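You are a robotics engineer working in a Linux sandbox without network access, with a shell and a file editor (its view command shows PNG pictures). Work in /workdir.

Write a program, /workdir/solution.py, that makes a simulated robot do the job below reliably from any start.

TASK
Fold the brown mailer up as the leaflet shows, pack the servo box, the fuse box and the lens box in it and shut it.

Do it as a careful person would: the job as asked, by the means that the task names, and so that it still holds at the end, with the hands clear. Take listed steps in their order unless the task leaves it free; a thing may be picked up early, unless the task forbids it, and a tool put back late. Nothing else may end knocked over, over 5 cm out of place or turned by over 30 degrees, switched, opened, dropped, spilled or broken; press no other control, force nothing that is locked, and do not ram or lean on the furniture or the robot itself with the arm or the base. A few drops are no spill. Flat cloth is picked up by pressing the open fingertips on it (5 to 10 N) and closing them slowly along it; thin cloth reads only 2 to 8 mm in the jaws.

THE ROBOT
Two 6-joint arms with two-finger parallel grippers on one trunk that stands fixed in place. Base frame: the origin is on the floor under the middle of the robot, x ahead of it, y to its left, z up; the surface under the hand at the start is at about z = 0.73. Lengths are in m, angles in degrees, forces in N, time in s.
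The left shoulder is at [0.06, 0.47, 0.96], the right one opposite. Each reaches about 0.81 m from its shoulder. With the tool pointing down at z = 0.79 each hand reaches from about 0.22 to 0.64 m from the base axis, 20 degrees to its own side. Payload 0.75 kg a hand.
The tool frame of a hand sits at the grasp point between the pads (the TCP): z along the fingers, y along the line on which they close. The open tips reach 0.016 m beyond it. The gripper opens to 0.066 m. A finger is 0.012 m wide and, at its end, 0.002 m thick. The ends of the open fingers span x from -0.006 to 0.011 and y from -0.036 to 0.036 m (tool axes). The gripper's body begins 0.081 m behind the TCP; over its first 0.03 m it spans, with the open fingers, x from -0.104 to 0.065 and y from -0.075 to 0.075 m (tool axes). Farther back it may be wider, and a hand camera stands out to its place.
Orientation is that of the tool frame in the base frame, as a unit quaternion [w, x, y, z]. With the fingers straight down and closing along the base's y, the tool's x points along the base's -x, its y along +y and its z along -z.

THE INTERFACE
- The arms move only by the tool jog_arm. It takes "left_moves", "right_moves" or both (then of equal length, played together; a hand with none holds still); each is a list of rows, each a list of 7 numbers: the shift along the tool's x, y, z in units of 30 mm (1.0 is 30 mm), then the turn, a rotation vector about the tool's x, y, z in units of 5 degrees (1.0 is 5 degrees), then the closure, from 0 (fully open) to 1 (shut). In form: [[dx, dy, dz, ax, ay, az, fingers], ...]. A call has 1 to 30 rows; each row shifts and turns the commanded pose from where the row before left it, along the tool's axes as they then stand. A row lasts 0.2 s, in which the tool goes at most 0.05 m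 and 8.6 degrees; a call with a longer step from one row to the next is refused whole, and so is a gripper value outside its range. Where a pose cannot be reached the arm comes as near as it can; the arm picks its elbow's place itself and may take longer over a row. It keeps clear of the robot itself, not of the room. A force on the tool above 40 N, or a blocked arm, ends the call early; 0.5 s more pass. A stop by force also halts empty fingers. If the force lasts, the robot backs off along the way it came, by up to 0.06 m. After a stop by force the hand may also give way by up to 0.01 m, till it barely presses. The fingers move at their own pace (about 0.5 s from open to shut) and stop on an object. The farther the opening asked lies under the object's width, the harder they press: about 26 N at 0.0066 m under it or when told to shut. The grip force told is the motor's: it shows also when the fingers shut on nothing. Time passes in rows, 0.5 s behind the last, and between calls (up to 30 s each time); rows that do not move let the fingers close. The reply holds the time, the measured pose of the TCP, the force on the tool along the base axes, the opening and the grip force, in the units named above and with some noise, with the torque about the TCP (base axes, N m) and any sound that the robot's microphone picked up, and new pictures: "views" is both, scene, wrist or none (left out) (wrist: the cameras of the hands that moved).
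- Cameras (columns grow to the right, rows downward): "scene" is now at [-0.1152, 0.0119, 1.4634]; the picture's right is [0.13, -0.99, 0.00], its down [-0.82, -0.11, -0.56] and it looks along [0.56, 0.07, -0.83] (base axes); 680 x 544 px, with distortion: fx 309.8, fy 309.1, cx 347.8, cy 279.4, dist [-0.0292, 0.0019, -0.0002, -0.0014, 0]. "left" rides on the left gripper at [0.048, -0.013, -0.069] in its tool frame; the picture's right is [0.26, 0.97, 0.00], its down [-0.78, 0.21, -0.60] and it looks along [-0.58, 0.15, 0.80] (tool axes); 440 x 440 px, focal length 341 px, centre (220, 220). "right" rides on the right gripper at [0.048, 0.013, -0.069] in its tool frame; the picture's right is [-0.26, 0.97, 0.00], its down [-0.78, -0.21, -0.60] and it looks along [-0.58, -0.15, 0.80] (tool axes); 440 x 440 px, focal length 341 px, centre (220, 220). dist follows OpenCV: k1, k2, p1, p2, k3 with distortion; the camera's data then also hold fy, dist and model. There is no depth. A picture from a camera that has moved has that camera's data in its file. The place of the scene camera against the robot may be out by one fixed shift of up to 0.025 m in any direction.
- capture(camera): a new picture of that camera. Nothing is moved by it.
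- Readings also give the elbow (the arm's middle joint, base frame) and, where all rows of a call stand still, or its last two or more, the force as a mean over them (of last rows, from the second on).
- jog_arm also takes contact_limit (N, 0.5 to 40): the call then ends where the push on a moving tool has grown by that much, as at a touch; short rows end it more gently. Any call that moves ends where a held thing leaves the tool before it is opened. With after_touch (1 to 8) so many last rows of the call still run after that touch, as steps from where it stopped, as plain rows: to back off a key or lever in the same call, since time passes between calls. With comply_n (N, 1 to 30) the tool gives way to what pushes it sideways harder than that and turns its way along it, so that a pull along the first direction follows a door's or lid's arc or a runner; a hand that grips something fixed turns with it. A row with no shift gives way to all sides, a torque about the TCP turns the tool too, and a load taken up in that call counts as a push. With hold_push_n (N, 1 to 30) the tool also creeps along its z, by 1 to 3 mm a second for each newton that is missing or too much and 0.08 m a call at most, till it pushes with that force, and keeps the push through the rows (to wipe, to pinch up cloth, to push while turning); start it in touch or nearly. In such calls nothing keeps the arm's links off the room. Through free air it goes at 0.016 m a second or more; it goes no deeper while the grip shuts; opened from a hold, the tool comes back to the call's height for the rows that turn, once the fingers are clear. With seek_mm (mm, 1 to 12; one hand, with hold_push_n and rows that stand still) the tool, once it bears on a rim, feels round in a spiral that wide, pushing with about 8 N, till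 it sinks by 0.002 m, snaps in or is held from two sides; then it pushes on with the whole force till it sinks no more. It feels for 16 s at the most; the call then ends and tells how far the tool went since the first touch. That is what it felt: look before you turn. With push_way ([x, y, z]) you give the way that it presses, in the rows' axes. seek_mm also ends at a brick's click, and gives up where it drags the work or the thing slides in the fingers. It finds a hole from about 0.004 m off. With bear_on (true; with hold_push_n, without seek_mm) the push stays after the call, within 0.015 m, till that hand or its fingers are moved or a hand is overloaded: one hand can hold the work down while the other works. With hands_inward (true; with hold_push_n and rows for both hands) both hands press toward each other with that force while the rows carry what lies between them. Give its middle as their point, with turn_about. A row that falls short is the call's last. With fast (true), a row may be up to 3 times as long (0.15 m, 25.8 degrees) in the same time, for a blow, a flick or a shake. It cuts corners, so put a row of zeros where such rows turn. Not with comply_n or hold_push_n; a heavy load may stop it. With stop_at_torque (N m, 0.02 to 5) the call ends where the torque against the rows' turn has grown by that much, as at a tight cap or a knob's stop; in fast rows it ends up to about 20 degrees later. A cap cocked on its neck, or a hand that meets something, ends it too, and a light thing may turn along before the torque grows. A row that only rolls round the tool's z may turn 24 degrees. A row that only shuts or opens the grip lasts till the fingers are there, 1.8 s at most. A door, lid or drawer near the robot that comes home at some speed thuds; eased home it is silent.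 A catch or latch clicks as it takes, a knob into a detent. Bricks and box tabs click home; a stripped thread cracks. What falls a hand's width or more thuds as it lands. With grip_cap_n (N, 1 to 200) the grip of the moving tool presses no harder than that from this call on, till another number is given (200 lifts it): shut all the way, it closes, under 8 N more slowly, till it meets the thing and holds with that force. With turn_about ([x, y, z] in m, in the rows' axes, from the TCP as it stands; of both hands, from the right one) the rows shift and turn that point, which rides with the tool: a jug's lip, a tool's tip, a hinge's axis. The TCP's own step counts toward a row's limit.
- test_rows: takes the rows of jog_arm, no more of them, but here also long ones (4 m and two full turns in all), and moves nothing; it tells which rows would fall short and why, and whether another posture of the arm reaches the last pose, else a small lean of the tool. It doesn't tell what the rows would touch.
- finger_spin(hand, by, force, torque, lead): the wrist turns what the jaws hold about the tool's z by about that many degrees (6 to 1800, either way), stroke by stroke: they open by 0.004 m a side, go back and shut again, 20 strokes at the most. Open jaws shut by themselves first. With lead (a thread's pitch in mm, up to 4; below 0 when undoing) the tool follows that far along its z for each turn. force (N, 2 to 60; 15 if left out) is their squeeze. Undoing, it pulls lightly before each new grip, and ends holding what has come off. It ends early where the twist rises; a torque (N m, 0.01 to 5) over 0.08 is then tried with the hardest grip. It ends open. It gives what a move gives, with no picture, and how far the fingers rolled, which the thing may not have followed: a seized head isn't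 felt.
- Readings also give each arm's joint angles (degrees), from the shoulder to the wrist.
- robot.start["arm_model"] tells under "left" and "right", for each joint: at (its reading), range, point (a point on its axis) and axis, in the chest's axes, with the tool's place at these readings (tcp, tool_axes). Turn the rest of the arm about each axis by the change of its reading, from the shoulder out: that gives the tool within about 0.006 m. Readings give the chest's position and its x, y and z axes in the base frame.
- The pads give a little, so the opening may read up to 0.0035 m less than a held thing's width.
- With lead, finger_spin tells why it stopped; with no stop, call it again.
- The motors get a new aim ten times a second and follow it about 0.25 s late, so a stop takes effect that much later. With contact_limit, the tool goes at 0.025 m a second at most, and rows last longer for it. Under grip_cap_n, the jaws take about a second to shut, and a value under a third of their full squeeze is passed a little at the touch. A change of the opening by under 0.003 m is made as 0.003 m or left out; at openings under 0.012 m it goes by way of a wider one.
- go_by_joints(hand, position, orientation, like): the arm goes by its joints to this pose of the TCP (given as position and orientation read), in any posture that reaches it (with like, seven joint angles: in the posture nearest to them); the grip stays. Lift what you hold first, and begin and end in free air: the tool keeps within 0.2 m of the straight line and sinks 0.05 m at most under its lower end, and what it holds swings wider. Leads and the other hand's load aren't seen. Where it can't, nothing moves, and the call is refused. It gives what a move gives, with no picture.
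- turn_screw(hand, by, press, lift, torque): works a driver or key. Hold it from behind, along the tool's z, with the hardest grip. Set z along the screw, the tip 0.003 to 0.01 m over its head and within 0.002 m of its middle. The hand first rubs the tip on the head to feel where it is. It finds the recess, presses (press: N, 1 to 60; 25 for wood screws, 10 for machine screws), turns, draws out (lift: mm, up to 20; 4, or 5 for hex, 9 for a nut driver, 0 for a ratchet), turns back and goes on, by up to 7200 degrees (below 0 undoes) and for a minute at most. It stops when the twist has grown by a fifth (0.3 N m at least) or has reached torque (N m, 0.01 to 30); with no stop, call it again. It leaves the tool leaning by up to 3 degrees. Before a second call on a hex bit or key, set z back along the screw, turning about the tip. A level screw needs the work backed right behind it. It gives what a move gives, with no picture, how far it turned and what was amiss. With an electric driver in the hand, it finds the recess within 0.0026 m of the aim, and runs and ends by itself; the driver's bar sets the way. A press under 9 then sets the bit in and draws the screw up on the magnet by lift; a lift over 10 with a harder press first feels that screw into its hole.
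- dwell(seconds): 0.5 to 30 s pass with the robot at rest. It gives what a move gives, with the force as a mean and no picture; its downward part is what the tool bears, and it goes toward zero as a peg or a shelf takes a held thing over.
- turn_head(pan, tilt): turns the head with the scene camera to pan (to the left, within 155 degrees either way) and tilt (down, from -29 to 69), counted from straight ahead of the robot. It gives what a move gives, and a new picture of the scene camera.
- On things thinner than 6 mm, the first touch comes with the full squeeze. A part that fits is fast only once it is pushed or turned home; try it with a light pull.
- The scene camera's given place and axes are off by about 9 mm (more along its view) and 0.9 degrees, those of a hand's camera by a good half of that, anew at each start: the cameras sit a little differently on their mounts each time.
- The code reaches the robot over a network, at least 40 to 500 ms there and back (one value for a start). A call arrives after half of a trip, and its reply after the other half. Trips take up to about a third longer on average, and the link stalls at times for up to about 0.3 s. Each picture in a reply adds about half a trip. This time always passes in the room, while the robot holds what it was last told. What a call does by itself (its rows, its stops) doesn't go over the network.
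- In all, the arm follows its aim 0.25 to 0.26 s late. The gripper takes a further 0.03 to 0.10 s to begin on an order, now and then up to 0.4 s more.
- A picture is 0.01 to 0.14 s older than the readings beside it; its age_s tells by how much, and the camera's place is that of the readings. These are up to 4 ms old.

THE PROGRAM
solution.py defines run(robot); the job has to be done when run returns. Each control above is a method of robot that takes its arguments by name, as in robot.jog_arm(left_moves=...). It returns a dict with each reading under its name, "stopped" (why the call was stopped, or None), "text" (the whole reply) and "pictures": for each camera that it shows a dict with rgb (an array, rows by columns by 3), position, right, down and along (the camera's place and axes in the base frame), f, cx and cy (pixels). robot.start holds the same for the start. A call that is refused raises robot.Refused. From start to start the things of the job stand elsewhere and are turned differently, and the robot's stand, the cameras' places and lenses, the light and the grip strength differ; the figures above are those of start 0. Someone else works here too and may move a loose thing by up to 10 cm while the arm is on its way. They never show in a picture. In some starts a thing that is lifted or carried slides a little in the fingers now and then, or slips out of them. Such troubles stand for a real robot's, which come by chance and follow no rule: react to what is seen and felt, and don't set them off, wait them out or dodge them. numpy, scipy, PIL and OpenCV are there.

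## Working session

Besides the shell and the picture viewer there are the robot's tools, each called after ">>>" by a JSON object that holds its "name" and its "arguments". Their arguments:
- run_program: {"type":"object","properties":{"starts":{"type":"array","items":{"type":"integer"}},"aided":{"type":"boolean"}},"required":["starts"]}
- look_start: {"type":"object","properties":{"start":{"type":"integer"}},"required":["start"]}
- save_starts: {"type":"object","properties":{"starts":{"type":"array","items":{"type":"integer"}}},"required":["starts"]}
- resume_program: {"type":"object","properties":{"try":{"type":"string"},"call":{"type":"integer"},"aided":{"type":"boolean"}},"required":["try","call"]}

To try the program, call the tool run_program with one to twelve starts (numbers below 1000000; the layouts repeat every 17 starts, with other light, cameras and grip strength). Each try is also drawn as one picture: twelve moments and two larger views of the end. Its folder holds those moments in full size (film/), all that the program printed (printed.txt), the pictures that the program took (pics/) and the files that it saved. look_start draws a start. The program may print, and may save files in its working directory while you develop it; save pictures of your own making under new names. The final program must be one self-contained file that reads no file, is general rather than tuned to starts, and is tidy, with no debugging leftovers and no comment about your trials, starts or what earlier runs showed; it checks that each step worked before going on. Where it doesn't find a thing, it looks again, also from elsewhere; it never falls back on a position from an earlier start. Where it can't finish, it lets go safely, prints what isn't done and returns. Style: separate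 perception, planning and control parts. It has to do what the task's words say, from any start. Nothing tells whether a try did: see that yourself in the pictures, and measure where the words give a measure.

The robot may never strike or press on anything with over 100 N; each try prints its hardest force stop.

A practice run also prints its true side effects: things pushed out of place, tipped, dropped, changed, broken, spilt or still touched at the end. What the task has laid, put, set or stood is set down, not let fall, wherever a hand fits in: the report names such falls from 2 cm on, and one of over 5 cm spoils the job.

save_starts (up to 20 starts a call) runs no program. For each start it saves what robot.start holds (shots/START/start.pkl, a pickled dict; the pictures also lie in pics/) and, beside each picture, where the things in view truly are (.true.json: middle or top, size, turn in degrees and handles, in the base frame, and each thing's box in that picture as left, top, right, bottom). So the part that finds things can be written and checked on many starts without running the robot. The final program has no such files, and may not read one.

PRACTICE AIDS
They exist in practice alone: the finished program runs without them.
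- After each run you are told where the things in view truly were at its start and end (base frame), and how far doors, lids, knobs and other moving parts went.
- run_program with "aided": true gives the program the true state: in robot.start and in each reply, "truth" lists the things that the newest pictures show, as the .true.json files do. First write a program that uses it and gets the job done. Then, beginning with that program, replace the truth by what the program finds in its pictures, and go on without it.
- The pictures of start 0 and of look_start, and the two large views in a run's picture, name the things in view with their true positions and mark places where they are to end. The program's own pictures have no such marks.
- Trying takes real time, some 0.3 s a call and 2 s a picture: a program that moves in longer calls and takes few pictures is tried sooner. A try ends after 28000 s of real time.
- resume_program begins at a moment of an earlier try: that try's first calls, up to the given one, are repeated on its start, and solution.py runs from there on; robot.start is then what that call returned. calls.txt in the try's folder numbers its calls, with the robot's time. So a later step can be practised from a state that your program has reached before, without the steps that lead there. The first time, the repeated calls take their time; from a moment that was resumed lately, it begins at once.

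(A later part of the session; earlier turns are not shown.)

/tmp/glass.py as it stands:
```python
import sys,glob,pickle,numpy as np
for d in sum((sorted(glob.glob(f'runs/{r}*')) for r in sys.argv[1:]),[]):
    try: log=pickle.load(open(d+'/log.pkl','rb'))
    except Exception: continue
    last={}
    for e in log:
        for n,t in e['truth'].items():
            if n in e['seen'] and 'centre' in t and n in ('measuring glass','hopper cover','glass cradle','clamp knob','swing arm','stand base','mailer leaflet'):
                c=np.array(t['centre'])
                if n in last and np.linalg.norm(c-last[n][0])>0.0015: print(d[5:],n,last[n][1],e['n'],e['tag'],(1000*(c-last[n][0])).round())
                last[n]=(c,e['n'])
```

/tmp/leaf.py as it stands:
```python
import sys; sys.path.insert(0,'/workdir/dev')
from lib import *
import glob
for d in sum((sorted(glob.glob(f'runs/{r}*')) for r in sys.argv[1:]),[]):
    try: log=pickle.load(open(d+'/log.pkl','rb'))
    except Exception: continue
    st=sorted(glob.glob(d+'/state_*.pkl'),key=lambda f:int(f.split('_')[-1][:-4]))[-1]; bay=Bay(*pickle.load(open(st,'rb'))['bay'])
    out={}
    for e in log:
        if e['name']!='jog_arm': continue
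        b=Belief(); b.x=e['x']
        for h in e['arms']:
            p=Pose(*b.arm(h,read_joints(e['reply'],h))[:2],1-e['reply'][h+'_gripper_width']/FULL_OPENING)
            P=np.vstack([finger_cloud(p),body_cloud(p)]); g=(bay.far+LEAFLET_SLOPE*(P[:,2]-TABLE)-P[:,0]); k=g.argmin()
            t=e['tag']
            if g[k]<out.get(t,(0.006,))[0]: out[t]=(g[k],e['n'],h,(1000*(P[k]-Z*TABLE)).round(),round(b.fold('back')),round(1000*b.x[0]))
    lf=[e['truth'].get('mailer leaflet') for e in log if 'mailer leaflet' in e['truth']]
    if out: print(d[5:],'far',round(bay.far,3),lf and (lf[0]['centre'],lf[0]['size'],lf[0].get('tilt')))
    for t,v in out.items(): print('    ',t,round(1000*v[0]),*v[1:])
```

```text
truly, at the end (base frame, m): brown mailer middle [0.38, 0.014, 0.732], turned -93.0 degrees; measuring glass middle [0.405, 0.43, 0.763], turned -70.0 degrees; hopper cover middle [0.3, 0.495, 0.742], turned -90.0 degrees; clamp knob middle [0.28, 0.615, 0.741], turned -90.0 degrees; swing arm middle [0.359, 0.612, 0.741], turned -96.0 degrees; glass cradle middle [0.51, 0.435, 0.742], turned -90.0 degrees; brown mailer left wall top middle [0.385, 0.105, 0.791], turned to 88.9 degrees (shut 90.0, open 0.0); brown mailer left outer wall middle [0.385, 0.108, 0.761], turned to 89.5 degrees (shut 90.0, open 0.0); brown mailer left inner wall middle [0.384, 0.101, 0.762], turned to 90.4 degrees (shut 90.0, open 0.0); stand base middle [0.49, 0.605, 0.741], turned -90.0 degrees; brown mailer right wall top middle [0.376, -0.076, 0.79], turned to 95.0 degrees (shut 90.0, open 0.0); brown mailer left lid wing middle [0.384, 0.092, 0.767], turned to 102.8 degrees (shut 90.0, open 0.0); brown mailer left back ear middle [0.415, 0.103, 0.759], turned to 89.5 degrees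 (shut 90.0, open 0.0); brown mailer right outer wall middle [0.376, -0.079, 0.761], turned to 89.6 degrees (shut 90.0, open 0.0); brown mailer right inner wall middle [0.376, -0.072, 0.761], turned to 84.8 degrees (shut 90.0, open 0.0); brown mailer front wall middle [0.324, 0.017, 0.761], turned to 89.3 degrees (shut 90.0, open 0.0)
truly, parts that move: brown mailer left inner wall turns from 90 (shut) to 0 (open) degrees: 0 at the start, 0 to 110.2 on the way, 90.4 at the end; brown mailer left wall top turns from 90 (shut) to 0 (open) degrees: 0 at the start, -0.5 to 98.3 on the way, 88.9 at the end; brown mailer left outer wall turns from 90 (shut) to 0 (open) degrees: -0 at the start, -0.3 to 91.8 on the way, 89.5 at the end; brown mailer left back ear turns from 90 (shut) to 0 (open) degrees: 0 at the start, -1.3 to 153.8 on the way, 89.5 at the end; brown mailer right outer wall turns from 90 (shut) to 0 (open) degrees: -0 at the start, -6 to 90.6 on the way, 89.6 at the end; brown mailer left front ear turns from 90 (shut) to 0 (open) degrees: -0 at the start, -4.7 to 163.3 on the way, 89.5 at the end; brown mailer right front ear turns from 90 (shut) to 0 (open) degrees: -0 at the start, -4.7 to 156.4 on the way, 89.5 at the end; brown mailer right wall top turns from 90 (shut) to 0 (open) degrees: 0 at the start, -1.7 to 98.3 on the way, 95 at the end
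DONE

start 40: the program ran to its end; ended at 1916 s after 749 calls; force stops 0; side effects: none; picture: runs/102_start40/film.png
truly, at the start (base frame, m): brown mailer middle [0.344, 0.061, 0.731], turned -100.0 degrees; servo box middle [0.464, -0.163, 0.739], turned 73.0 degrees; brown mailer inside top [0.348, 0.061, 0.733], turned -100.0 degrees; fuse box middle [0.3, 0.353, 0.739], turned -173.0 degrees; lens box middle [0.423, 0.326, 0.739], turned 26.0 degrees; measuring glass middle [0.405, 0.43, 0.763], turned -70.0 degrees; brown mailer left inner wall middle [0.377, 0.247, 0.731], turned to 0.0 degrees (shut 90.0, open 0.0); brown mailer left wall top middle [0.371, 0.215, 0.731], turned to 0.0 degrees (shut 90.0, open 0.0); brown mailer left outer wall middle [0.366, 0.182, 0.731], turned to -0.0 degrees (shut 90.0, open 0.0); brown mailer right outer wall middle [0.322, -0.06, 0.731], turned to -0.0 degrees (shut 90.0, open 0.0); brown mailer left front ear middle [0.281, 0.189, 0.731], turned to -0.0 degrees (shut 90.0, open 0.0); brown mailer right back ear middle [0.407, -0.067, 0.731], turned to 0.0 degrees (shut 90.0, open 0.0); brown mailer right wall top middle [0.317, -0.092, 0.731], turned to 0.0 degrees (shut 90.0, open 0.0); brown mailer back wall middle [0.429, 0.046, 0.731], turned to -0.0 degrees (shut 90.0, open 0.0); glass cradle middle [0.51, 0.435, 0.742], turned -90.0 degrees; hopper cover middle [0.3, 0.495, 0.742], turned -90.0 degrees
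truly, at the end (base frame, m): brown mailer middle [0.381, 0.012, 0.732], turned -92.0 degrees; measuring glass middle [0.405, 0.43, 0.763], turned -70.0 degrees; hopper cover middle [0.3, 0.495, 0.742], turned -90.0 degrees; clamp knob middle [0.28, 0.615, 0.741], turned -90.0 degrees; swing arm middle [0.359, 0.612, 0.741], turned -96.0 degrees; glass cradle middle [0.51, 0.435, 0.742], turned -90.0 degrees; brown mailer left wall top middle [0.384, 0.102, 0.791], turned to 83.4 degrees (shut 90.0, open 0.0); stand base middle [0.49, 0.605, 0.741], turned -90.0 degrees; brown mailer left outer wall middle [0.384, 0.105, 0.761], turned to 89.6 degrees (shut 90.0, open 0.0); brown mailer right wall top middle [0.378, -0.078, 0.79], turned to 95.0 degrees (shut 90.0, open 0.0); brown mailer left inner wall middle [0.384, 0.098, 0.762], turned to 95.8 degrees (shut 90.0, open 0.0); brown mailer left lid wing middle [0.385, 0.089, 0.767], turned to 102.8 degrees (shut 90.0, open 0.0); brown mailer right outer wall middle [0.378, -0.082, 0.761], turned to 89.6 degrees (shut 90.0, open 0.0); brown mailer right inner wall middle [0.378, -0.075, 0.761], turned to 85.1 degrees (shut 90.0, open 0.0); stopper rod middle [0.408, 0.79, 0.806], turned -90.0 degrees; brown mailer front wall middle [0.325, 0.014, 0.761], turned to 89.5 degrees (shut 90.0, open 0.0)
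truly, parts that move: brown mailer left inner wall turns from 90 (shut) to 0 (open) degrees: 0 at the start, 0 to 110.4 on the way, 95.8 at the end; brown mailer left wall top turns from 90 (shut) to 0 (open) degrees: 0 at the start, -0.6 to 98.2 on the way, 83.4 at the end; brown mailer left outer wall turns from 90 (shut) to 0 (open) degrees: -0 at the start, -0.5 to 91.9 on the way, 89.6 at the end; brown mailer right outer wall turns from 90 (shut) to 0 (open) degrees: -0 at the start, -2.2 to 90.7 on the way, 89.6 at the end; brown mailer left front ear turns from 90 (shut) to 0 (open) degrees: -0 at the start, -6.7 to 159.2 on the way, 89.5 at the end; brown mailer right back ear turns from 90 (shut) to 0 (open) degrees: 0 at the start, -4.6 to 152.9 on the way, 89.5 at the end; brown mailer right wall top turns from 90 (shut) to 0 (open) degrees: 0 at the start, -0.7 to 98.1 on the way, 95 at the end; brown mailer back wall turns from 90 (shut) to 0 (open) degrees: -0 at the start, -0.1 to 137.8 on the way, 90.9 at the end
DONE

start 41: the program ran to its end; ended at 2089 s after 887 calls; force stops 0; side effects: none; picture: runs/102_start41/film.png
truly, at the start (base frame, m): brown mailer middle [0.347, -0.014, 0.731], turned -53.0 degrees; servo box middle [0.503, -0.252, 0.739], turned 179.0 degrees; brown mailer inside top [0.35, -0.012, 0.733], turned -53.0 degrees; fuse box middle [0.31, 0.279, 0.739], turned 149.0 degrees; lens box middle [0.314, 0.212, 0.739], turned -167.0 degrees; measuring glass middle [0.405, 0.33, 0.763], turned -70.0 degrees; brown mailer left lid wing middle [0.422, 0.172, 0.731], turned to 0.0 degrees (shut 90.0, open 0.0); brown mailer left back ear middle [0.346, 0.129, 0.731], turned to 0.0 degrees (shut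 90.0, open 0.0); brown mailer left wall top middle [0.254, 0.111, 0.731], turned to 0.0 degrees (shut 90.0, open 0.0); brown mailer left inner wall middle [0.234, 0.137, 0.731], turned to 0.0 degrees (shut 90.0, open 0.0); brown mailer left outer wall middle [0.273, 0.085, 0.731], turned to -0.0 degrees (shut 90.0, open 0.0); brown mailer right front ear middle [0.348, -0.157, 0.731], turned to -0.0 degrees (shut 90.0, open 0.0); brown mailer lid middle [0.483, 0.088, 0.731], turned to -0.0 degrees (shut 90.0, open 0.0); brown mailer front wall middle [0.278, -0.065, 0.731], turned to 0.0 degrees (shut 90.0, open 0.0); brown mailer back wall middle [0.416, 0.038, 0.731], turned to -0.0 degrees (shut 90.0, open 0.0); brown mailer right outer wall middle [0.42, -0.113, 0.731], turned to -0.0 degrees (shut 90.0, open 0.0)
truly, at the end (base frame, m): lens box middle [0.399, -0.062, 0.742], turned -96.0 degrees; hopper cover middle [0.3, 0.395, 0.742], turned -90.0 degrees; clamp knob middle [0.28, 0.515, 0.741], turned -90.0 degrees; measuring glass middle [0.405, 0.33, 0.763], turned -70.0 degrees; swing arm middle [0.359, 0.512, 0.741], turned -96.0 degrees; brown mailer right wall top middle [0.407, -0.181, 0.791], turned to 82.2 degrees (shut 90.0, open 0.0); brown mailer right outer wall middle [0.407, -0.185, 0.761], turned to 89.6 degrees (shut 90.0, open 0.0); stand base middle [0.49, 0.505, 0.741], turned -90.0 degrees; brown mailer right inner wall middle [0.408, -0.178, 0.762], turned to 97.0 degrees (shut 90.0, open 0.0); glass cradle middle [0.51, 0.335, 0.742], turned -90.0 degrees; stopper rod middle [0.408, 0.69, 0.806], turned -90.0 degrees; brown mailer lid middle [0.418, -0.092, 0.788], turned to 91.4 degrees (shut 90.0, open 0.0); brown mailer front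 wall middle [0.361, -0.085, 0.761], turned to 89.4 degrees (shut 90.0, open 0.0); brown mailer back wall middle [0.473, -0.098, 0.761], turned to 91.0 degrees (shut 90.0, open 0.0)
truly, parts that move: brown mailer left lid wing turns from 90 (shut) to 0 (open) degrees: 0 at the start, 0 to 172 on the way, 102.4 at the end; brown mailer left back ear turns from 90 (shut) to 0 (open) degrees: 0 at the start, -4.3 to 153.1 on the way, 89.5 at the end; brown mailer left wall top turns from 90 (shut) to 0 (open) degrees: 0 at the start, -0.4 to 98.2 on the way, 83.8 at the end; brown mailer left inner wall turns from 90 (shut) to 0 (open) degrees: 0 at the start, 0 to 106.5 on the way, 95.5 at the end; brown mailer left outer wall turns from 90 (shut) to 0 (open) degrees: -0 at the start, -3.3 to 90.6 on the way, 89.6 at the end; brown mailer right front ear turns from 90 (shut) to 0 (open) degrees: -0 at the start, -6.7 to 159.9 on the way, 89.5 at the end; brown mailer lid turns from 90 (shut) to 0 (open) degrees: -0 at the start, -1.5 to 91.5 on the way, 91.4 at the end; brown mailer front wall turns from 90 (shut) to 0 (open) degrees: 0 at the start, 0 to 139.4 on the way, 89.4 at the end
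DONE

start 42: the program ran to its end; ended at 2010 s after 828 calls; force stops 0; side effects: none; picture: runs/102_start42/film.png
truly, at the start (base frame, m): brown mailer middle [0.274, 0.084, 0.731], turned -102.0 degrees; servo box middle [0.353, -0.118, 0.739], turned 12.0 degrees; brown mailer inside top [0.278, 0.083, 0.733], turned -102.0 degrees; fuse box middle [0.417, 0.324, 0.739], turned -114.0 degrees; lens box middle [0.312, 0.39, 0.739], turned 62.0 degrees; brown mailer right outer wall middle [0.25, -0.037, 0.731], turned to -0.0 degrees (shut 90.0, open 0.0); brown mailer right back ear middle [0.334, -0.046, 0.731], turned to 0.0 degrees (shut 90.0, open 0.0); brown mailer right wall top middle [0.243, -0.069, 0.731], turned to 0.0 degrees (shut 90.0, open 0.0); brown mailer back wall middle [0.359, 0.066, 0.731], turned to -0.0 degrees (shut 90.0, open 0.0); brown mailer right inner wall middle [0.236, -0.101, 0.731], turned to 0.0 degrees (shut 90.0, open 0.0); brown mailer front wall middle [0.191, 0.101, 0.731], turned to 0.0 degrees (shut 90.0, open 0.0); brown mailer right lid wing middle [0.421, -0.053, 0.731], turned to 0.0 degrees (shut 90.0, open 0.0); brown mailer lid middle [0.441, 0.049, 0.731], turned to -0.0 degrees (shut 90.0, open 0.0); brown mailer left back ear middle [0.381, 0.179, 0.731], turned to 0.0 degrees (shut 90.0, open 0.0); brown mailer left outer wall middle [0.299, 0.204, 0.731], turned to -0.0 degrees (shut 90.0, open 0.0); brown mailer left front ear middle [0.215, 0.213, 0.731], turned to -0.0 degrees (shut 90.0, open 0.0)
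truly, at the end (base frame, m): brown mailer middle [0.374, 0.015, 0.731], turned -88.0 degrees; measuring glass middle [0.305, 0.48, 0.763], turned -70.0 degrees; glass cradle middle [0.41, 0.485, 0.742], turned -90.0 degrees; swing arm middle [0.259, 0.662, 0.741], turned -96.0 degrees; brown mailer left wall top middle [0.371, 0.105, 0.791], turned to 81.5 degrees (shut 90.0, open 0.0); stand base middle [0.39, 0.655, 0.741], turned -90.0 degrees; brown mailer left outer wall middle [0.371, 0.109, 0.761], turned to 89.6 degrees (shut 90.0, open 0.0); brown mailer left inner wall middle [0.371, 0.102, 0.763], turned to 97.8 degrees (shut 90.0, open 0.0); brown mailer left lid wing middle [0.372, 0.092, 0.767], turned to 102.8 degrees (shut 90.0, open 0.0); brown mailer right wall top middle [0.377, -0.075, 0.79], turned to 93.7 degrees (shut 90.0, open 0.0); brown mailer right outer wall middle [0.377, -0.078, 0.761], turned to 89.5 degrees (shut 90.0, open 0.0); brown mailer right inner wall middle [0.377, -0.071, 0.761], turned to 85.6 degrees (shut 90.0, open 0.0); parcel tape roll middle [0.63, 0.34, 0.754], turned 90.0 degrees; chalk box middle [0.57, -0.182, 0.742], turned -86.0 degrees; brown mailer lid middle [0.375, 0.015, 0.788], turned to 91.4 degrees (shut 90.0, open 0.0); brown mailer front wall middle [0.318, 0.013, 0.761], turned to 89.4 degrees (shut 90.0, open 0.0)
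truly, parts that move: brown mailer right outer wall turns from 90 (shut) to 0 (open) degrees: -0 at the start, -7 to 90.7 on the way, 89.5 at the end; brown mailer right back ear turns from 90 (shut) to 0 (open) degrees: 0 at the start, -2.9 to 155.4 on the way, 89.5 at the end; brown mailer right wall top turns from 90 (shut) to 0 (open) degrees: 0 at the start, -1.8 to 98.1 on the way, 93.7 at the end; brown mailer back wall turns from 90 (shut) to 0 (open) degrees: -0 at the start, -0.1 to 136.6 on the way, 91 at the end; brown mailer right inner wall turns from 90 (shut) to 0 (open) degrees: 0 at the start, 0 to 111.1 on the way, 85.6 at the end; brown mailer front wall turns from 90 (shut) to 0 (open) degrees: 0 at the start, 0 to 139.1 on the way, 89.4 at the end; brown mailer right lid wing turns from 90 (shut) to 0 (open) degrees: 0 at the start, 0 to 172 on the way, 102.6 at the end; brown mailer lid turns from 90 (shut) to 0 (open) degrees: -0 at the start, -1.5 to 91.5 on the way, 91.4 at the end
DONE

start 43: the program ran to its end; ended at 1920 s after 751 calls; force stops 0; side effects: none; picture: runs/102_start43/film.png
truly, at the start (base frame, m): brown mailer middle [0.279, 0.081, 0.731], turned -121.0 degrees; servo box middle [0.36, -0.196, 0.739], turned -162.0 degrees; brown mailer inside top [0.283, 0.078, 0.733], turned -121.0 degrees; fuse box middle [0.517, 0.248, 0.739], turned -29.0 degrees; lens box middle [0.258, 0.316, 0.739], turned -136.0 degrees; brown mailer back wall middle [0.353, 0.036, 0.731], turned to -0.0 degrees (shut 90.0, open 0.0); brown mailer right back ear middle [0.291, -0.062, 0.731], turned to 0.0 degrees (shut 90.0, open 0.0); brown mailer lid middle [0.425, -0.008, 0.731], turned to -0.0 degrees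 (shut 90.0, open 0.0); brown mailer right lid wing middle [0.371, -0.097, 0.731], turned to 0.0 degrees (shut 90.0, open 0.0); brown mailer right outer wall middle [0.215, -0.024, 0.731], turned to -0.0 degrees (shut 90.0, open 0.0); brown mailer tuck flap middle [0.493, -0.051, 0.731], turned to -0.0 degrees (shut 90.0, open 0.0); brown mailer right wall top middle [0.198, -0.052, 0.731], turned to 0.0 degrees (shut 90.0, open 0.0); brown mailer left lid wing middle [0.479, 0.079, 0.731], turned to 0.0 degrees (shut 90.0, open 0.0); brown mailer left back ear middle [0.411, 0.134, 0.731], turned to 0.0 degrees (shut 90.0, open 0.0); brown mailer right inner wall middle [0.181, -0.08, 0.731], turned to 0.0 degrees (shut 90.0, open 0.0); brown mailer front wall middle [0.206, 0.125, 0.731], turned to 0.0 degrees (shut 90.0, open 0.0)
truly, at the end (base frame, m): measuring glass middle [0.355, 0.43, 0.763], turned -70.0 degrees; hopper cover middle [0.25, 0.495, 0.742], turned -90.0 degrees; glass cradle middle [0.46, 0.435, 0.742], turned -90.0 degrees; clamp knob middle [0.23, 0.615, 0.741], turned -90.0 degrees; swing arm middle [0.309, 0.612, 0.741], turned -96.0 degrees; stand base middle [0.44, 0.605, 0.741], turned -90.0 degrees; brown mailer left wall top middle [0.383, 0.104, 0.791], turned to 88.3 degrees (shut 90.0, open 0.0); brown mailer left outer wall middle [0.383, 0.107, 0.761], turned to 89.5 degrees (shut 90.0, open 0.0); brown mailer left inner wall middle [0.383, 0.1, 0.762], turned to 91.0 degrees (shut 90.0, open 0.0); brown mailer right wall top middle [0.376, -0.076, 0.79], turned to 91.1 degrees (shut 90.0, open 0.0); brown mailer left lid wing middle [0.383, 0.091, 0.767], turned to 102.8 degrees (shut 90.0, open 0.0); brown mailer right outer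 wall middle [0.376, -0.08, 0.761], turned to 89.5 degrees (shut 90.0, open 0.0); brown mailer right inner wall middle [0.376, -0.073, 0.761], turned to 88.2 degrees (shut 90.0, open 0.0); stopper rod middle [0.358, 0.79, 0.806], turned -90.0 degrees; brown mailer front wall middle [0.323, 0.016, 0.761], turned to 89.5 degrees (shut 90.0, open 0.0); brown mailer tuck flap middle [0.326, 0.016, 0.76], turned to 88.0 degrees (shut 90.0, open 0.0)
truly, parts that move: brown mailer back wall turns from 90 (shut) to 0 (open) degrees: -0 at the start, -0.1 to 137.2 on the way, 90.9 at the end; brown mailer right back ear turns from 90 (shut) to 0 (open) degrees: 0 at the start, -3.7 to 153.7 on the way, 89.5 at the end; brown mailer lid turns from 90 (shut) to 0 (open) degrees: -0 at the start, -1.6 to 91.5 on the way, 91.5 at the end; brown mailer right lid wing turns from 90 (shut) to 0 (open) degrees: 0 at the start, 0 to 172 on the way, 102.8 at the end; brown mailer right outer wall turns from 90 (shut) to 0 (open) degrees: -0 at the start, -2.7 to 90.7 on the way, 89.5 at the end; brown mailer tuck flap turns from 90 (shut) to 0 (open) degrees: -0 at the start, -0 to 105.4 on the way, 88 at the end; brown mailer right wall top turns from 90 (shut) to 0 (open) degrees: 0 at the start, -0.6 to 98.2 on the way, 91.1 at the end; brown mailer left lid wing turns from 90 (shut) to 0 (open) degrees: 0 at the start, -23.3 to 172 on the way, 102.8 at the end
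DONE

start 44: the program ran to its end; ended at 1988 s after 846 calls; force stops 0; side effects: none; picture: runs/102_start44/film.png
truly, at the start (base frame, m): brown mailer middle [0.318, 0.015, 0.731], turned -116.0 degrees; servo box middle [0.341, -0.228, 0.739], turned 113.0 degrees; brown mailer inside top [0.321, 0.014, 0.733], turned -116.0 degrees; fuse box middle [0.52, 0.158, 0.739], turned 13.0 degrees; lens box middle [0.235, 0.292, 0.739], turned -89.0 degrees; brown mailer right back ear middle [0.344, -0.125, 0.731], turned to 0.0 degrees (shut 90.0, open 0.0); brown mailer right outer wall middle [0.264, -0.095, 0.731], turned to -0.0 degrees (shut 90.0, open 0.0); brown mailer right wall top middle [0.25, -0.125, 0.731], turned to 0.0 degrees (shut 90.0, open 0.0); brown mailer right lid wing middle [0.427, -0.152, 0.731], turned to 0.0 degrees (shut 90.0, open 0.0); brown mailer right inner wall middle [0.236, -0.154, 0.731], turned to 0.0 degrees (shut 90.0, open 0.0); brown mailer left front ear middle [0.291, 0.156, 0.731], turned to -0.0 degrees (shut 90.0, open 0.0); brown mailer back wall middle [0.395, -0.022, 0.731], turned to -0.0 degrees (shut 90.0, open 0.0); brown mailer left outer wall middle [0.371, 0.126, 0.731], turned to -0.0 degrees (shut 90.0, open 0.0); brown mailer left wall top middle [0.385, 0.156, 0.731], turned to 0.0 degrees (shut 90.0, open 0.0); brown mailer left inner wall middle [0.399, 0.185, 0.731], turned to 0.0 degrees (shut 90.0, open 0.0); brown mailer lid middle [0.471, -0.059, 0.731], turned to -0.0 degrees (shut 90.0, open 0.0)
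truly, at the end (base frame, m): brown mailer middle [0.389, -0.028, 0.731], turned -88.0 degrees; servo box middle [0.398, -0.062, 0.742], turned 3.0 degrees; brown mailer inside top [0.393, -0.028, 0.733], turned -88.0 degrees; fuse box middle [0.416, -0.003, 0.742], turned 91.0 degrees; lens box middle [0.374, -0.005, 0.742], turned -87.0 degrees; measuring glass middle [0.355, 0.38, 0.763], turned -70.0 degrees; hopper cover middle [0.25, 0.445, 0.742], turned -90.0 degrees; clamp knob middle [0.23, 0.565, 0.741], turned -90.0 degrees; swing arm middle [0.309, 0.562, 0.741], turned -96.0 degrees; glass cradle middle [0.46, 0.385, 0.742], turned -90.0 degrees; stand base middle [0.44, 0.555, 0.741], turned -90.0 degrees; brown mailer right wall top middle [0.392, -0.118, 0.791], turned to 85.7 degrees (shut 90.0, open 0.0); brown mailer right outer wall middle [0.392, -0.122, 0.761], turned to 89.5 degrees (shut 90.0, open 0.0); brown mailer right inner wall middle [0.392, -0.114, 0.762], turned to 93.6 degrees (shut 90.0, open 0.0); brown mailer right lid wing middle [0.393, -0.105, 0.767], turned to 102.7 degrees (shut 90.0, open 0.0); brown mailer right back ear middle [0.423, -0.117, 0.759], turned to 89.5 degrees (shut 90.0, open 0.0)
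truly, parts that move: brown mailer right back ear turns from 90 (shut) to 0 (open) degrees: 0 at the start, -1.2 to 153.1 on the way, 89.5 at the end; brown mailer right outer wall turns from 90 (shut) to 0 (open) degrees: -0 at the start, -0.2 to 90.7 on the way, 89.5 at the end; brown mailer right wall top turns from 90 (shut) to 0 (open) degrees: 0 at the start, -1.6 to 98.2 on the way, 85.7 at the end; brown mailer right lid wing turns from 90 (shut) to 0 (open) degrees: 0 at the start, -23.4 to 172 on the way, 102.7 at the end; brown mailer right inner wall turns from 90 (shut) to 0 (open) degrees: 0 at the start, 0 to 110.9 on the way, 93.6 at the end; brown mailer left front ear turns from 90 (shut) to 0 (open) degrees: -0 at the start, -3.3 to 163.3 on the way, 89.5 at the end; brown mailer back wall turns from 90 (shut) to 0 (open) degrees: -0 at the start, -0.1 to 138.3 on the way, 90.9 at the end; brown mailer left outer wall turns from 90 (shut) to 0 (open) degrees: -0 at the start, -5.3 to 90.7 on the way, 89.5 at the end
DONE

start 47: the program ran to its end; ended at 1911 s after 756 calls; force stops 0; side effects: none; picture: runs/102_start47/film.png
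truly, at the start (base frame, m): brown mailer middle [0.256, 0.061, 0.731], turned -86.0 degrees; servo box middle [0.302, -0.264, 0.739], turned -111.0 degrees; brown mailer inside top [0.26, 0.061, 0.733], turned -86.0 degrees; fuse box middle [0.251, 0.341, 0.739], turned 63.0 degrees; lens box middle [0.48, 0.257, 0.739], turned -28.0 degrees; glass cradle middle [0.46, 0.385, 0.742], turned -90.0 degrees; measuring glass middle [0.355, 0.38, 0.763], turned -70.0 degrees; brown mailer right outer wall middle [0.264, -0.062, 0.731], turned to -0.0 degrees (shut 90.0, open 0.0); brown mailer right wall top middle [0.266, -0.095, 0.731], turned to 0.0 degrees (shut 90.0, open 0.0); brown mailer right back ear middle [0.348, -0.049, 0.731], turned to 0.0 degrees (shut 90.0, open 0.0); brown mailer right inner wall middle [0.268, -0.127, 0.731], turned to 0.0 degrees (shut 90.0, open 0.0); brown mailer left lid wing middle [0.421, 0.175, 0.731], turned to 0.0 degrees (shut 90.0, open 0.0); stand base middle [0.44, 0.555, 0.741], turned -90.0 degrees; bean stand leaflet middle [0.649, 0.555, 0.863], turned -90.0 degrees; brown mailer back wall middle [0.342, 0.066, 0.731], turned to -0.0 degrees (shut 90.0, open 0.0); brown mailer right lid wing middle [0.434, -0.032, 0.731], turned to 0.0 degrees (shut 90.0, open 0.0)
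truly, at the end (base frame, m): brown mailer middle [0.378, -0.028, 0.731], turned -89.0 degrees; servo box middle [0.384, -0.063, 0.742], turned 2.0 degrees; brown mailer inside top [0.382, -0.028, 0.733], turned -89.0 degrees; fuse box middle [0.404, -0.005, 0.742], turned -90.0 degrees; lens box middle [0.361, -0.006, 0.742], turned -89.0 degrees; measuring glass middle [0.355, 0.38, 0.763], turned -70.0 degrees; hopper cover middle [0.25, 0.445, 0.742], turned -90.0 degrees; clamp knob middle [0.23, 0.565, 0.741], turned -90.0 degrees; swing arm middle [0.309, 0.562, 0.741], turned -96.0 degrees; glass cradle middle [0.46, 0.385, 0.742], turned -90.0 degrees; stand base middle [0.44, 0.555, 0.741], turned -90.0 degrees; brown mailer right wall top middle [0.379, -0.119, 0.791], turned to 86.5 degrees (shut 90.0, open 0.0); brown mailer right outer wall middle [0.379, -0.122, 0.761], turned to 89.5 degrees (shut 90.0, open 0.0); brown mailer right inner wall middle [0.379, -0.115, 0.762], turned to 92.8 degrees (shut 90.0, open 0.0); brown mailer right lid wing middle [0.379, -0.106, 0.767], turned to 102.8 degrees (shut 90.0, open 0.0); brown mailer right back ear middle [0.41, -0.118, 0.759], turned to 89.5 degrees (shut 90.0, open 0.0)
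truly, parts that move: brown mailer right outer wall turns from 90 (shut) to 0 (open) degrees: -0 at the start, -0.2 to 90.6 on the way, 89.5 at the end; brown mailer right wall top turns from 90 (shut) to 0 (open) degrees: 0 at the start, -0.7 to 98.1 on the way, 86.5 at the end; brown mailer right back ear turns from 90 (shut) to 0 (open) degrees: 0 at the start, -1.2 to 153 on the way, 89.5 at the end; brown mailer right inner wall turns from 90 (shut) to 0 (open) degrees: 0 at the start, 0 to 109.6 on the way, 92.8 at the end; brown mailer left lid wing turns from 90 (shut) to 0 (open) degrees: 0 at the start, 0 to 172 on the way, 102.8 at the end; brown mailer back wall turns from 90 (shut) to 0 (open) degrees: -0 at the start, -0.1 to 137.8 on the way, 91 at the end; brown mailer right lid wing turns from 90 (shut) to 0 (open) degrees: 0 at the start, -23.7 to 172 on the way, 102.8 at the end; brown mailer left inner wall turns from 90 (shut) to 0 (open) degrees: 0 at the start, 0 to 110.2 on the way, 85.5 at the end
DONE
```

```bash
cd /workdir; grep -H "While trying" runs/102_start*/log.txt | cut -c1-220; python3 /tmp/glass.py 102 | cut -c1-200 | head -40; python3 /tmp/leaf.py 102 | cut -c1-200 | head -20
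```

```text
runs/102_start32/log.txt:While trying to lock the left wall: a joint of the right arm is at its end.
runs/102_start39/log.txt:While trying to lock the left wall: a joint of the right arm is at its end.
102_start32 far 0.56 ([0.624, 0.075, 0.875], [0.42, 0.136, 0.29], 0)
     by_the_wing/swing_back_up/approach 3 199 left [573. 222.  79.] 0 272
     by_the_wing/swing_back_up 4 201 left [570. 201.  71.] 0 272
     park/transfer/land 3 622 right [ 577. -204.   99.] 90 386
     park/transfer/grip 2 623 right [ 577. -204.   98.] 90 386
102_start42 far 0.551 ([0.624, 0.075, 0.875], [0.42, 0.136, 0.29], 0)
     by_the_wing/swing_back_up/approach 1 211 left [565. 223.  80.] 0 267
     by_the_wing/swing_back_up 1 213 left [563. 200.  69.] 0 267
     turn_ear/bend/approach 2 332 left [574. 200. 128.] 76 383
102_start44 far 0.596 ([0.674, -0.025, 0.875], [0.42, 0.136, 0.29], 0)
     park/transfer/land 4 648 right [ 612. -243.  102.] 89 385
```

```bash
cd /workdir; ls runs | tail -15; wc -l src/*.py; diff -rq src /tmp/src_102
```

```text
101_start35
101_start37
101_start39
102_start28
102_start32
102_start34
102_start36
102_start38
102_start39
102_start40
102_start41
102_start42
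102_start43
102_start44
102_start47
   171 src/a_geom.py
   119 src/b_model.py
   490 src/c_belief.py
    86 src/d_table.py
   236 src/f_plan.py
   268 src/g_poses.py
   192 src/h_layout.py
   207 src/k_control.py
   387 src/m_skills.py
   574 src/n_job.py
  2730 total
```

```bash
cd /workdir; cat src/a_geom.py src/b_model.py; cat dev/mk.py
```

```text
import contextlib
import copy
import heapq
import itertools
import re
from collections import namedtuple

import cv2
import numpy as np
from scipy.ndimage import map_coordinates
from scipy.spatial import ConvexHull, cKDTree
from scipy.spatial.transform import Rotation

# ----------------------------------------------------------------------------
# Geometry and arm kinematics
# ----------------------------------------------------------------------------

MM = 0.001
TABLE = 0.73
PLATE_FRONT, PLATE_TOP = 0.18, 0.83  # the plate that carries the arms
X, Y, Z = np.eye(3)
DOWN = np.diag([-1.0, 1.0, -1.0])
SIDE = {"left": 1, "right": -1}
OTHER = {"left": "right", "right": "left"}


class Failure(Exception):
    """A step that cannot be completed."""


class NoWay(Failure):
    """A move that cannot be planned; nothing has moved."""


def vec(*values):
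    return np.array(values, float)


def unit(vectors):
    return vectors / (np.linalg.norm(vectors, axis=-1, keepdims=True) + 1e-12)


def turn(axis, angle):
    """Rotation matrix about a unit axis (radians)."""
    k = np.array([[0, -axis[2], axis[1]], [axis[2], 0, -axis[0]], [-axis[1], axis[0], 0]])
    return np.eye(3) + np.sin(angle) * k + (1 - np.cos(angle)) * k @ k


def rot(axis, degrees):
    return turn(axis, np.radians(degrees))


def from_rotvec(v):
    angle = np.linalg.norm(v)
    return turn(v / angle, angle) if angle > 1e-12 else np.eye(3)


def to_rotvec(matrix):
    return Rotation.from_matrix(matrix).as_rotvec()


def wrap(angle, period=2 * np.pi):
    return (angle + period / 2) % period - period / 2


SHOULDER = {"left": vec(0.06, 0.47, 0.96), "right": vec(0.06, -0.47, 0.96)}
UPPER_ARM, UPPER_ARM_SKEW = np.hypot(0.05955, 0.3), np.arctan2(0.05955, 0.3)
FOREARM, WRIST_TO_TCP = 0.3, 0.1997
FLANGE = np.array([[0, 0, 1.0], [0, 1, 0], [-1, 0, 0]])


def chain(hand, q):
    """Tool position, tool axes, and a point and the axis of each joint."""
    shoulder, waist = SHOULDER[hand], turn(Z, q[0])
    elbow = shoulder + waist @ turn(Y, q[1] + UPPER_ARM_SKEW) @ (UPPER_ARM * Z)
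    forearm = waist @ turn(Y, q[1] + q[2] - np.pi / 2)
    wrist = elbow + FOREARM * forearm[:, 0]
    rolled = forearm @ turn(X, q[3])
    axes = rolled @ turn(Y, q[4]) @ turn(X, q[5]) @ FLANGE
    points = np.array([shoulder, shoulder, elbow, wrist, wrist, wrist])
    directions = np.array([Z, waist[:, 1], waist[:, 1], forearm[:, 0], rolled[:, 1], axes[:, 2]])
    return wrist + WRIST_TO_TCP * axes[:, 2], axes, points, directions


def inverse_kinematics(hand, position, axes, near):
    """The joint angles nearest to `near` that give this tool pose, or None."""
    d = position - WRIST_TO_TCP * axes[:, 2] - SHOULDER[hand]
    cosine = (d @ d - UPPER_ARM ** 2 - FOREARM ** 2) / (2 * UPPER_ARM * FOREARM)
    if abs(cosine) > 1:
        return None
    bend, waist = np.arccos(cosine), np.arctan2(d[1], d[0])
    shoulder = (np.arctan2(np.hypot(d[0], d[1]), d[2]) - UPPER_ARM_SKEW
                - np.arctan2(FOREARM * np.sin(bend), UPPER_ARM + FOREARM * cosine))
    elbow = bend + UPPER_ARM_SKEW
    m = (turn(Z, waist) @ turn(Y, shoulder + elbow - np.pi / 2)).T @ axes @ FLANGE.T
    roll, pitch, spin = np.arctan2(m[1, 0], -m[2, 0]), np.arccos(np.clip(m[0, 0], -1, 1)), np.arctan2(m[0, 1], m[0, 2])
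    options = [near + wrap(vec(waist, shoulder, elbow, *wrist) - near)
               for wrist in ((roll, pitch, spin), (roll + np.pi, -pitch, spin + np.pi))]
    return min(options, key=lambda q: np.abs(q - near).sum())


def upright_joints(hand, position, axes):
    """The joint angles for a tool pose with the wrist bent the usual way and not wound up, or None."""
    q = inverse_kinematics(hand, position, axes, vec(0, 0, 1.5, 0, 1, 0))
    return q if q is None or q[4] > 0 else wrap(q * (1, 1, 1, 1, -1, 1) + (0, 0, 0, np.pi, 0, np.pi))


def read_pose(reply, hand):
    w, x, y, z = reply[hand + "_orientation"]
    return vec(*reply[hand + "_position"]), Rotation.from_quat([x, y, z, w]).as_matrix()


def read_joints(reply, hand):
    """Joint angles as the motors read them, refined by the finer reading of the tool's pose."""
    j, s = np.radians(reply[hand + "_joint angles"]), -SIDE[hand]
    coarse = vec(s * j[0], j[1], j[3], s * j[4], j[5], s * j[6])
    fine = inverse_kinematics(hand, *read_pose(reply, hand), coarse)
    return coarse if fine is None else fine


def joint_readings(hand, joints):
    """The seven angles that the robot reads for some joint angles."""
    q, s = np.degrees(joints).tolist(), -SIDE[hand]
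    return [s * q[0], q[1], 0.0, q[2], s * q[3], q[4], s * q[5]]


def box_corners(low, high):
    return np.array([(x, y, z) for x in (low[0], high[0]) for y in (low[1], high[1]) for z in (low[2], high[2])]) * MM


def surface_points(corners, spacing):
    """Points spread over the convex hull of some corners."""
    points = []
    for a, b, c in corners[ConvexHull(corners).simplices]:
        n = int(np.ceil(max(np.linalg.norm(d) for d in (b - a, c - a, c - b)) / spacing))
        points += [a + (b - a) * i / n + (c - a) * j / n for i in range(n + 1) for j in range(n + 1 - i)]
    points = np.vstack([corners, points])
    return points[np.union1d(np.unique(np.round(points / spacing), axis=0, return_index=True)[1], range(len(corners)))]


# The hand, as convex solids in the tool frame. A finger's y counts from the inner face of its tip.
TIP = vec(1.5, 0, 17) * MM
FULL_OPENING = 0.066
FINGER = np.vstack([box_corners((x0, y0, z), (x1, y1, z))[::2] for z, x0, x1, y0, y1 in (
    (17, -4, 7.5, 0, 1.5), (-33, -19, 23, 5, 25), (-52, -26, 32, 7, 28), (-72, -17, 20, 8, 28))])
HAND_BODY = [box_corners((-20, -75, -95), (22, 75, -71)), box_corners((-42, -22, -130), (32, 22, -92)),
             box_corners((-36, -36, -215), (36, 36, -130)), box_corners((-104, -24, -134), (-42, 24, -92)),
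             box_corners((43, -25, -89), (65, 25, -68))]
FINGER_POINTS = surface_points(FINGER, 3 * MM)
BODY_POINTS = np.vstack([surface_points(part, 8 * MM) for part in HAND_BODY])


def both_fingers(points, opening):
    return [(points + Y * opening / 2) * (1, s, 1) for s in (1, -1)]


Pose = namedtuple("Pose", "position axes grip")


def grip_for(millimetres):
    """The closure that leaves the jaws this far open."""
    return float(np.clip(1 - millimetres * MM / FULL_OPENING, 0, 1))


def at_tip(point, axes, grip=1.0, finger=0):
    """The pose that puts a fingertip at a point; finger is +1 or -1 along the tool's y, 0 for between."""
    return Pose(point - axes @ (TIP + Y * finger * FULL_OPENING / 2 * (1 - grip)), axes, grip)


def shifted(pose, by):
    return pose._replace(position=pose.position + by)

# ----------------------------------------------------------------------------
# The mailer: a tree of rigid panels. Its frame stands on the table under the
# middle of the floor, with u toward the lid, v to the left and z up.
# ----------------------------------------------------------------------------

CARD = 3 * MM


class Panel:
    """One panel as it lies in the flat blank; a positive fold lifts it off the table."""

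    def __init__(self, parent, hinge, outward, outline):
        self.parent = parent
        self.hinge = vec(hinge[0] * MM, hinge[1] * MM, CARD / 2)
        self.outward = vec(*outward, 0)
        self.axis = np.cross(self.outward, Z)
        self.outline = np.array([(u * MM, v * MM, CARD / 2) for u, v in outline])


def mirrored(half):
    return half + [(u, -v) for u, v in reversed(half)]


def make_panels():
    panels = {
        "floor": Panel(None, (0, 0), (1, 0), mirrored([(-56.5, 93), (56.5, 93)])),
        "front": Panel("floor", (-56.5, 0), (-1, 0),
                       mirrored([(-106, 4), (-110, 9.5), (-115.7, 11.5), (-115.7, 89.7), (-56.5, 89.7)])),
        "back": Panel("floor", (56.5, 0), (1, 0), mirrored([(56.5, 89.7), (115.8, 89.7)])),
        "lid": Panel("back", (115.8, 0), (1, 0), mirrored([(115.8, 82), (225.5, 82)])),
        "tuck": Panel("lid", (225.5, 0), (1, 0),
                      mirrored([(225.5, 78), (260.3, 78), (269, 74.7), (275.3, 68.7), (279.3, 60)])),
    }
    ear = [(60.4, 89.7), (60.4, 137), (64.5, 141.5), (98.6, 141.5), (112.3, 116.6), (114.6, 89.7)]
    wing = [(118.8, 82), (121.7, 95), (128.3, 104.8), (137.6, 114), (147.9, 122), (165.5, 132.4),
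            (202.4, 132.4), (220.3, 82)]
    inner = [(-54, 159), (-51.3, 216), (-41, 216), (-39, 219), (-20, 219), (-18, 216)]
    inner += [(-u, v) for u, v in reversed(inner)]
    for side, s in SIDE.items():
        for name, parent, v, outline in (
                ("front ear", "front", 89.7, [(-u, v) for u, v in ear]),
                ("back ear", "back", 89.7, ear),
                ("wing", "lid", 82, wing),
                ("outer", "floor", 93, [(-58, 93), (-58, 152.3), (58, 152.3), (58, 93)]),
                ("top", side + " outer", 152.3, [(-54.3, 152.3), (-54, 159), (54, 159), (54.3, 152.3)]),
                ("inner", side + " top", 159, inner)):
            panels[f"{side} {name}"] = Panel(parent, (0, s * v), (0, s), [(a, s * b) for a, b in outline])
    return panels


PANELS = make_panels()
HINGES = list(PANELS)[1:]


def lineage(name):
    """The hinges between the floor and this panel."""
    return [] if name == "floor" else lineage(PANELS[name].parent) + [name]


def panel_frames(origin, axes, folds):
    """For each panel the rotation and shift that take its flat coordinates to the base frame."""
    frames = {"floor": (axes, origin)}
    for name in HINGES:
        panel = PANELS[name]
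        rotation, shift = frames[panel.parent]
        folded = rotation @ turn(panel.axis, folds[name])
        frames[name] = folded, shift + (rotation - folded) @ panel.hinge
    return frames


def inside_outline(outline, points):
    """Which points lie within a polygon (first two coordinates)."""
    a, b = outline[:, None, :2], np.roll(outline, -1, 0)[:, None, :2]
    u, v = points[..., 0], points[..., 1]
    crosses = (a[..., 1] > v) != (b[..., 1] > v)
    along = (v - a[..., 1]) / np.where(crosses, b[..., 1] - a[..., 1], 1)
    return (crosses & (u < a[..., 0] + along * (b[..., 0] - a[..., 0]))).sum(0) % 2 == 1


def edge_pieces(longest=20 * MM, samples=5):
    """Short stretches of the edges of both faces of all panels: their panels and flat sample points."""
    names, points = [], []
    for name, panel in PANELS.items():
        for a, b in zip(panel.outline, np.roll(panel.outline, -1, 0)):
            length = np.linalg.norm(b - a)
            if length > 9 * MM:
                count = int(np.ceil(length / longest))
                for piece in np.linspace(a, b, count * samples + 2)[1:-1].reshape(count, samples, 3):
                    names += [name, name]
                    points += [piece - Z * CARD / 2, piece + Z * CARD / 2]
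    return np.array(names), np.array(points)


EDGE_PANELS, EDGE_POINTS = edge_pieces()


def cross_z(a, b):
    return a[..., 0] * b[..., 1] - a[..., 1] * b[..., 0]


def cast_rays(frames, eye, targets):
    """What rays from an eye through targets meet first on the mailer.

    Gives the range as a share of the target's (infinite for a miss) and the face's normal (zero on a cut rim).
    """
    nearest, normals = np.full(len(targets), np.inf), np.zeros((len(targets), 3))
    for name, (rotation, shift) in frames.items():
        outline = PANELS[name].outline
        start, rays = (eye - shift) @ rotation, (targets - eye) @ rotation + 1e-12
        enter, leave = np.sort((vec(0, CARD)[:, None] - start[2]) / rays[:, 2], 0)
        on_face = (enter > 0) & inside_outline(outline, start + enter[:, None] * rays)
        corners, sides = (outline - start)[:, None], (np.roll(outline, -1, 0) - outline)[:, None]
        across, along = (cross_z(corners, line) / cross_z(rays, sides) for line in (sides, rays))
        on_rim = (along >= 0) & (along <= 1) & (across > np.maximum(enter, 0)) & (across < leave)
        share = np.where(on_face, enter, np.where(on_rim, across, np.inf).min(0))
        hits = share < nearest
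        nearest[hits], normals[hits] = share[hits], np.outer(on_face[hits] * np.sign(start[2]), rotation[:, 2])
    return nearest, normals
#!/usr/bin/env python3
"""mk.py [UPTO [run call]...] [NAME=value...] | final: src (+ hook) -> solution.py"""
import sys,glob,zlib,base64,pickle,py_compile
src=''.join(open(f).read() for f in sorted(glob.glob('/workdir/src/[a-y]_*.py')))
if sys.argv[1:2]==['final']:
    open('/workdir/solution.py','w').write(src); py_compile.compile('/workdir/solution.py',doraise=True); sys.exit()
opts=[a for a in sys.argv[1:] if '=' in a]; args=[a for a in sys.argv[1:] if '=' not in a]
states={}; upto=int(args[0]) if args else 99
for run,n in zip(args[1::2],args[2::2]):
    d=sorted(glob.glob('/workdir/runs/'+run+'*'))[0]; raw=open(f'{d}/state_{n}.pkl','rb').read(); s=pickle.loads(raw)
    t=s.get('time') or next(e for e in pickle.load(open(d+'/log.pkl','rb')) if e['n']==int(n))['reply']['time']
    states[float(t)]=base64.b64encode(zlib.compress(raw)).decode(); print('resume',d.split('/')[-1],'call',s['calls'],'t',t)
open('/workdir/solution.py','w').write(src+f'\nSTATES={states!r}\nUPTO={upto}\n'+open('/workdir/dev/hook.py').read()+'\n'.join(opts)+'\n')
py_compile.compile('/workdir/solution.py',doraise=True)
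```

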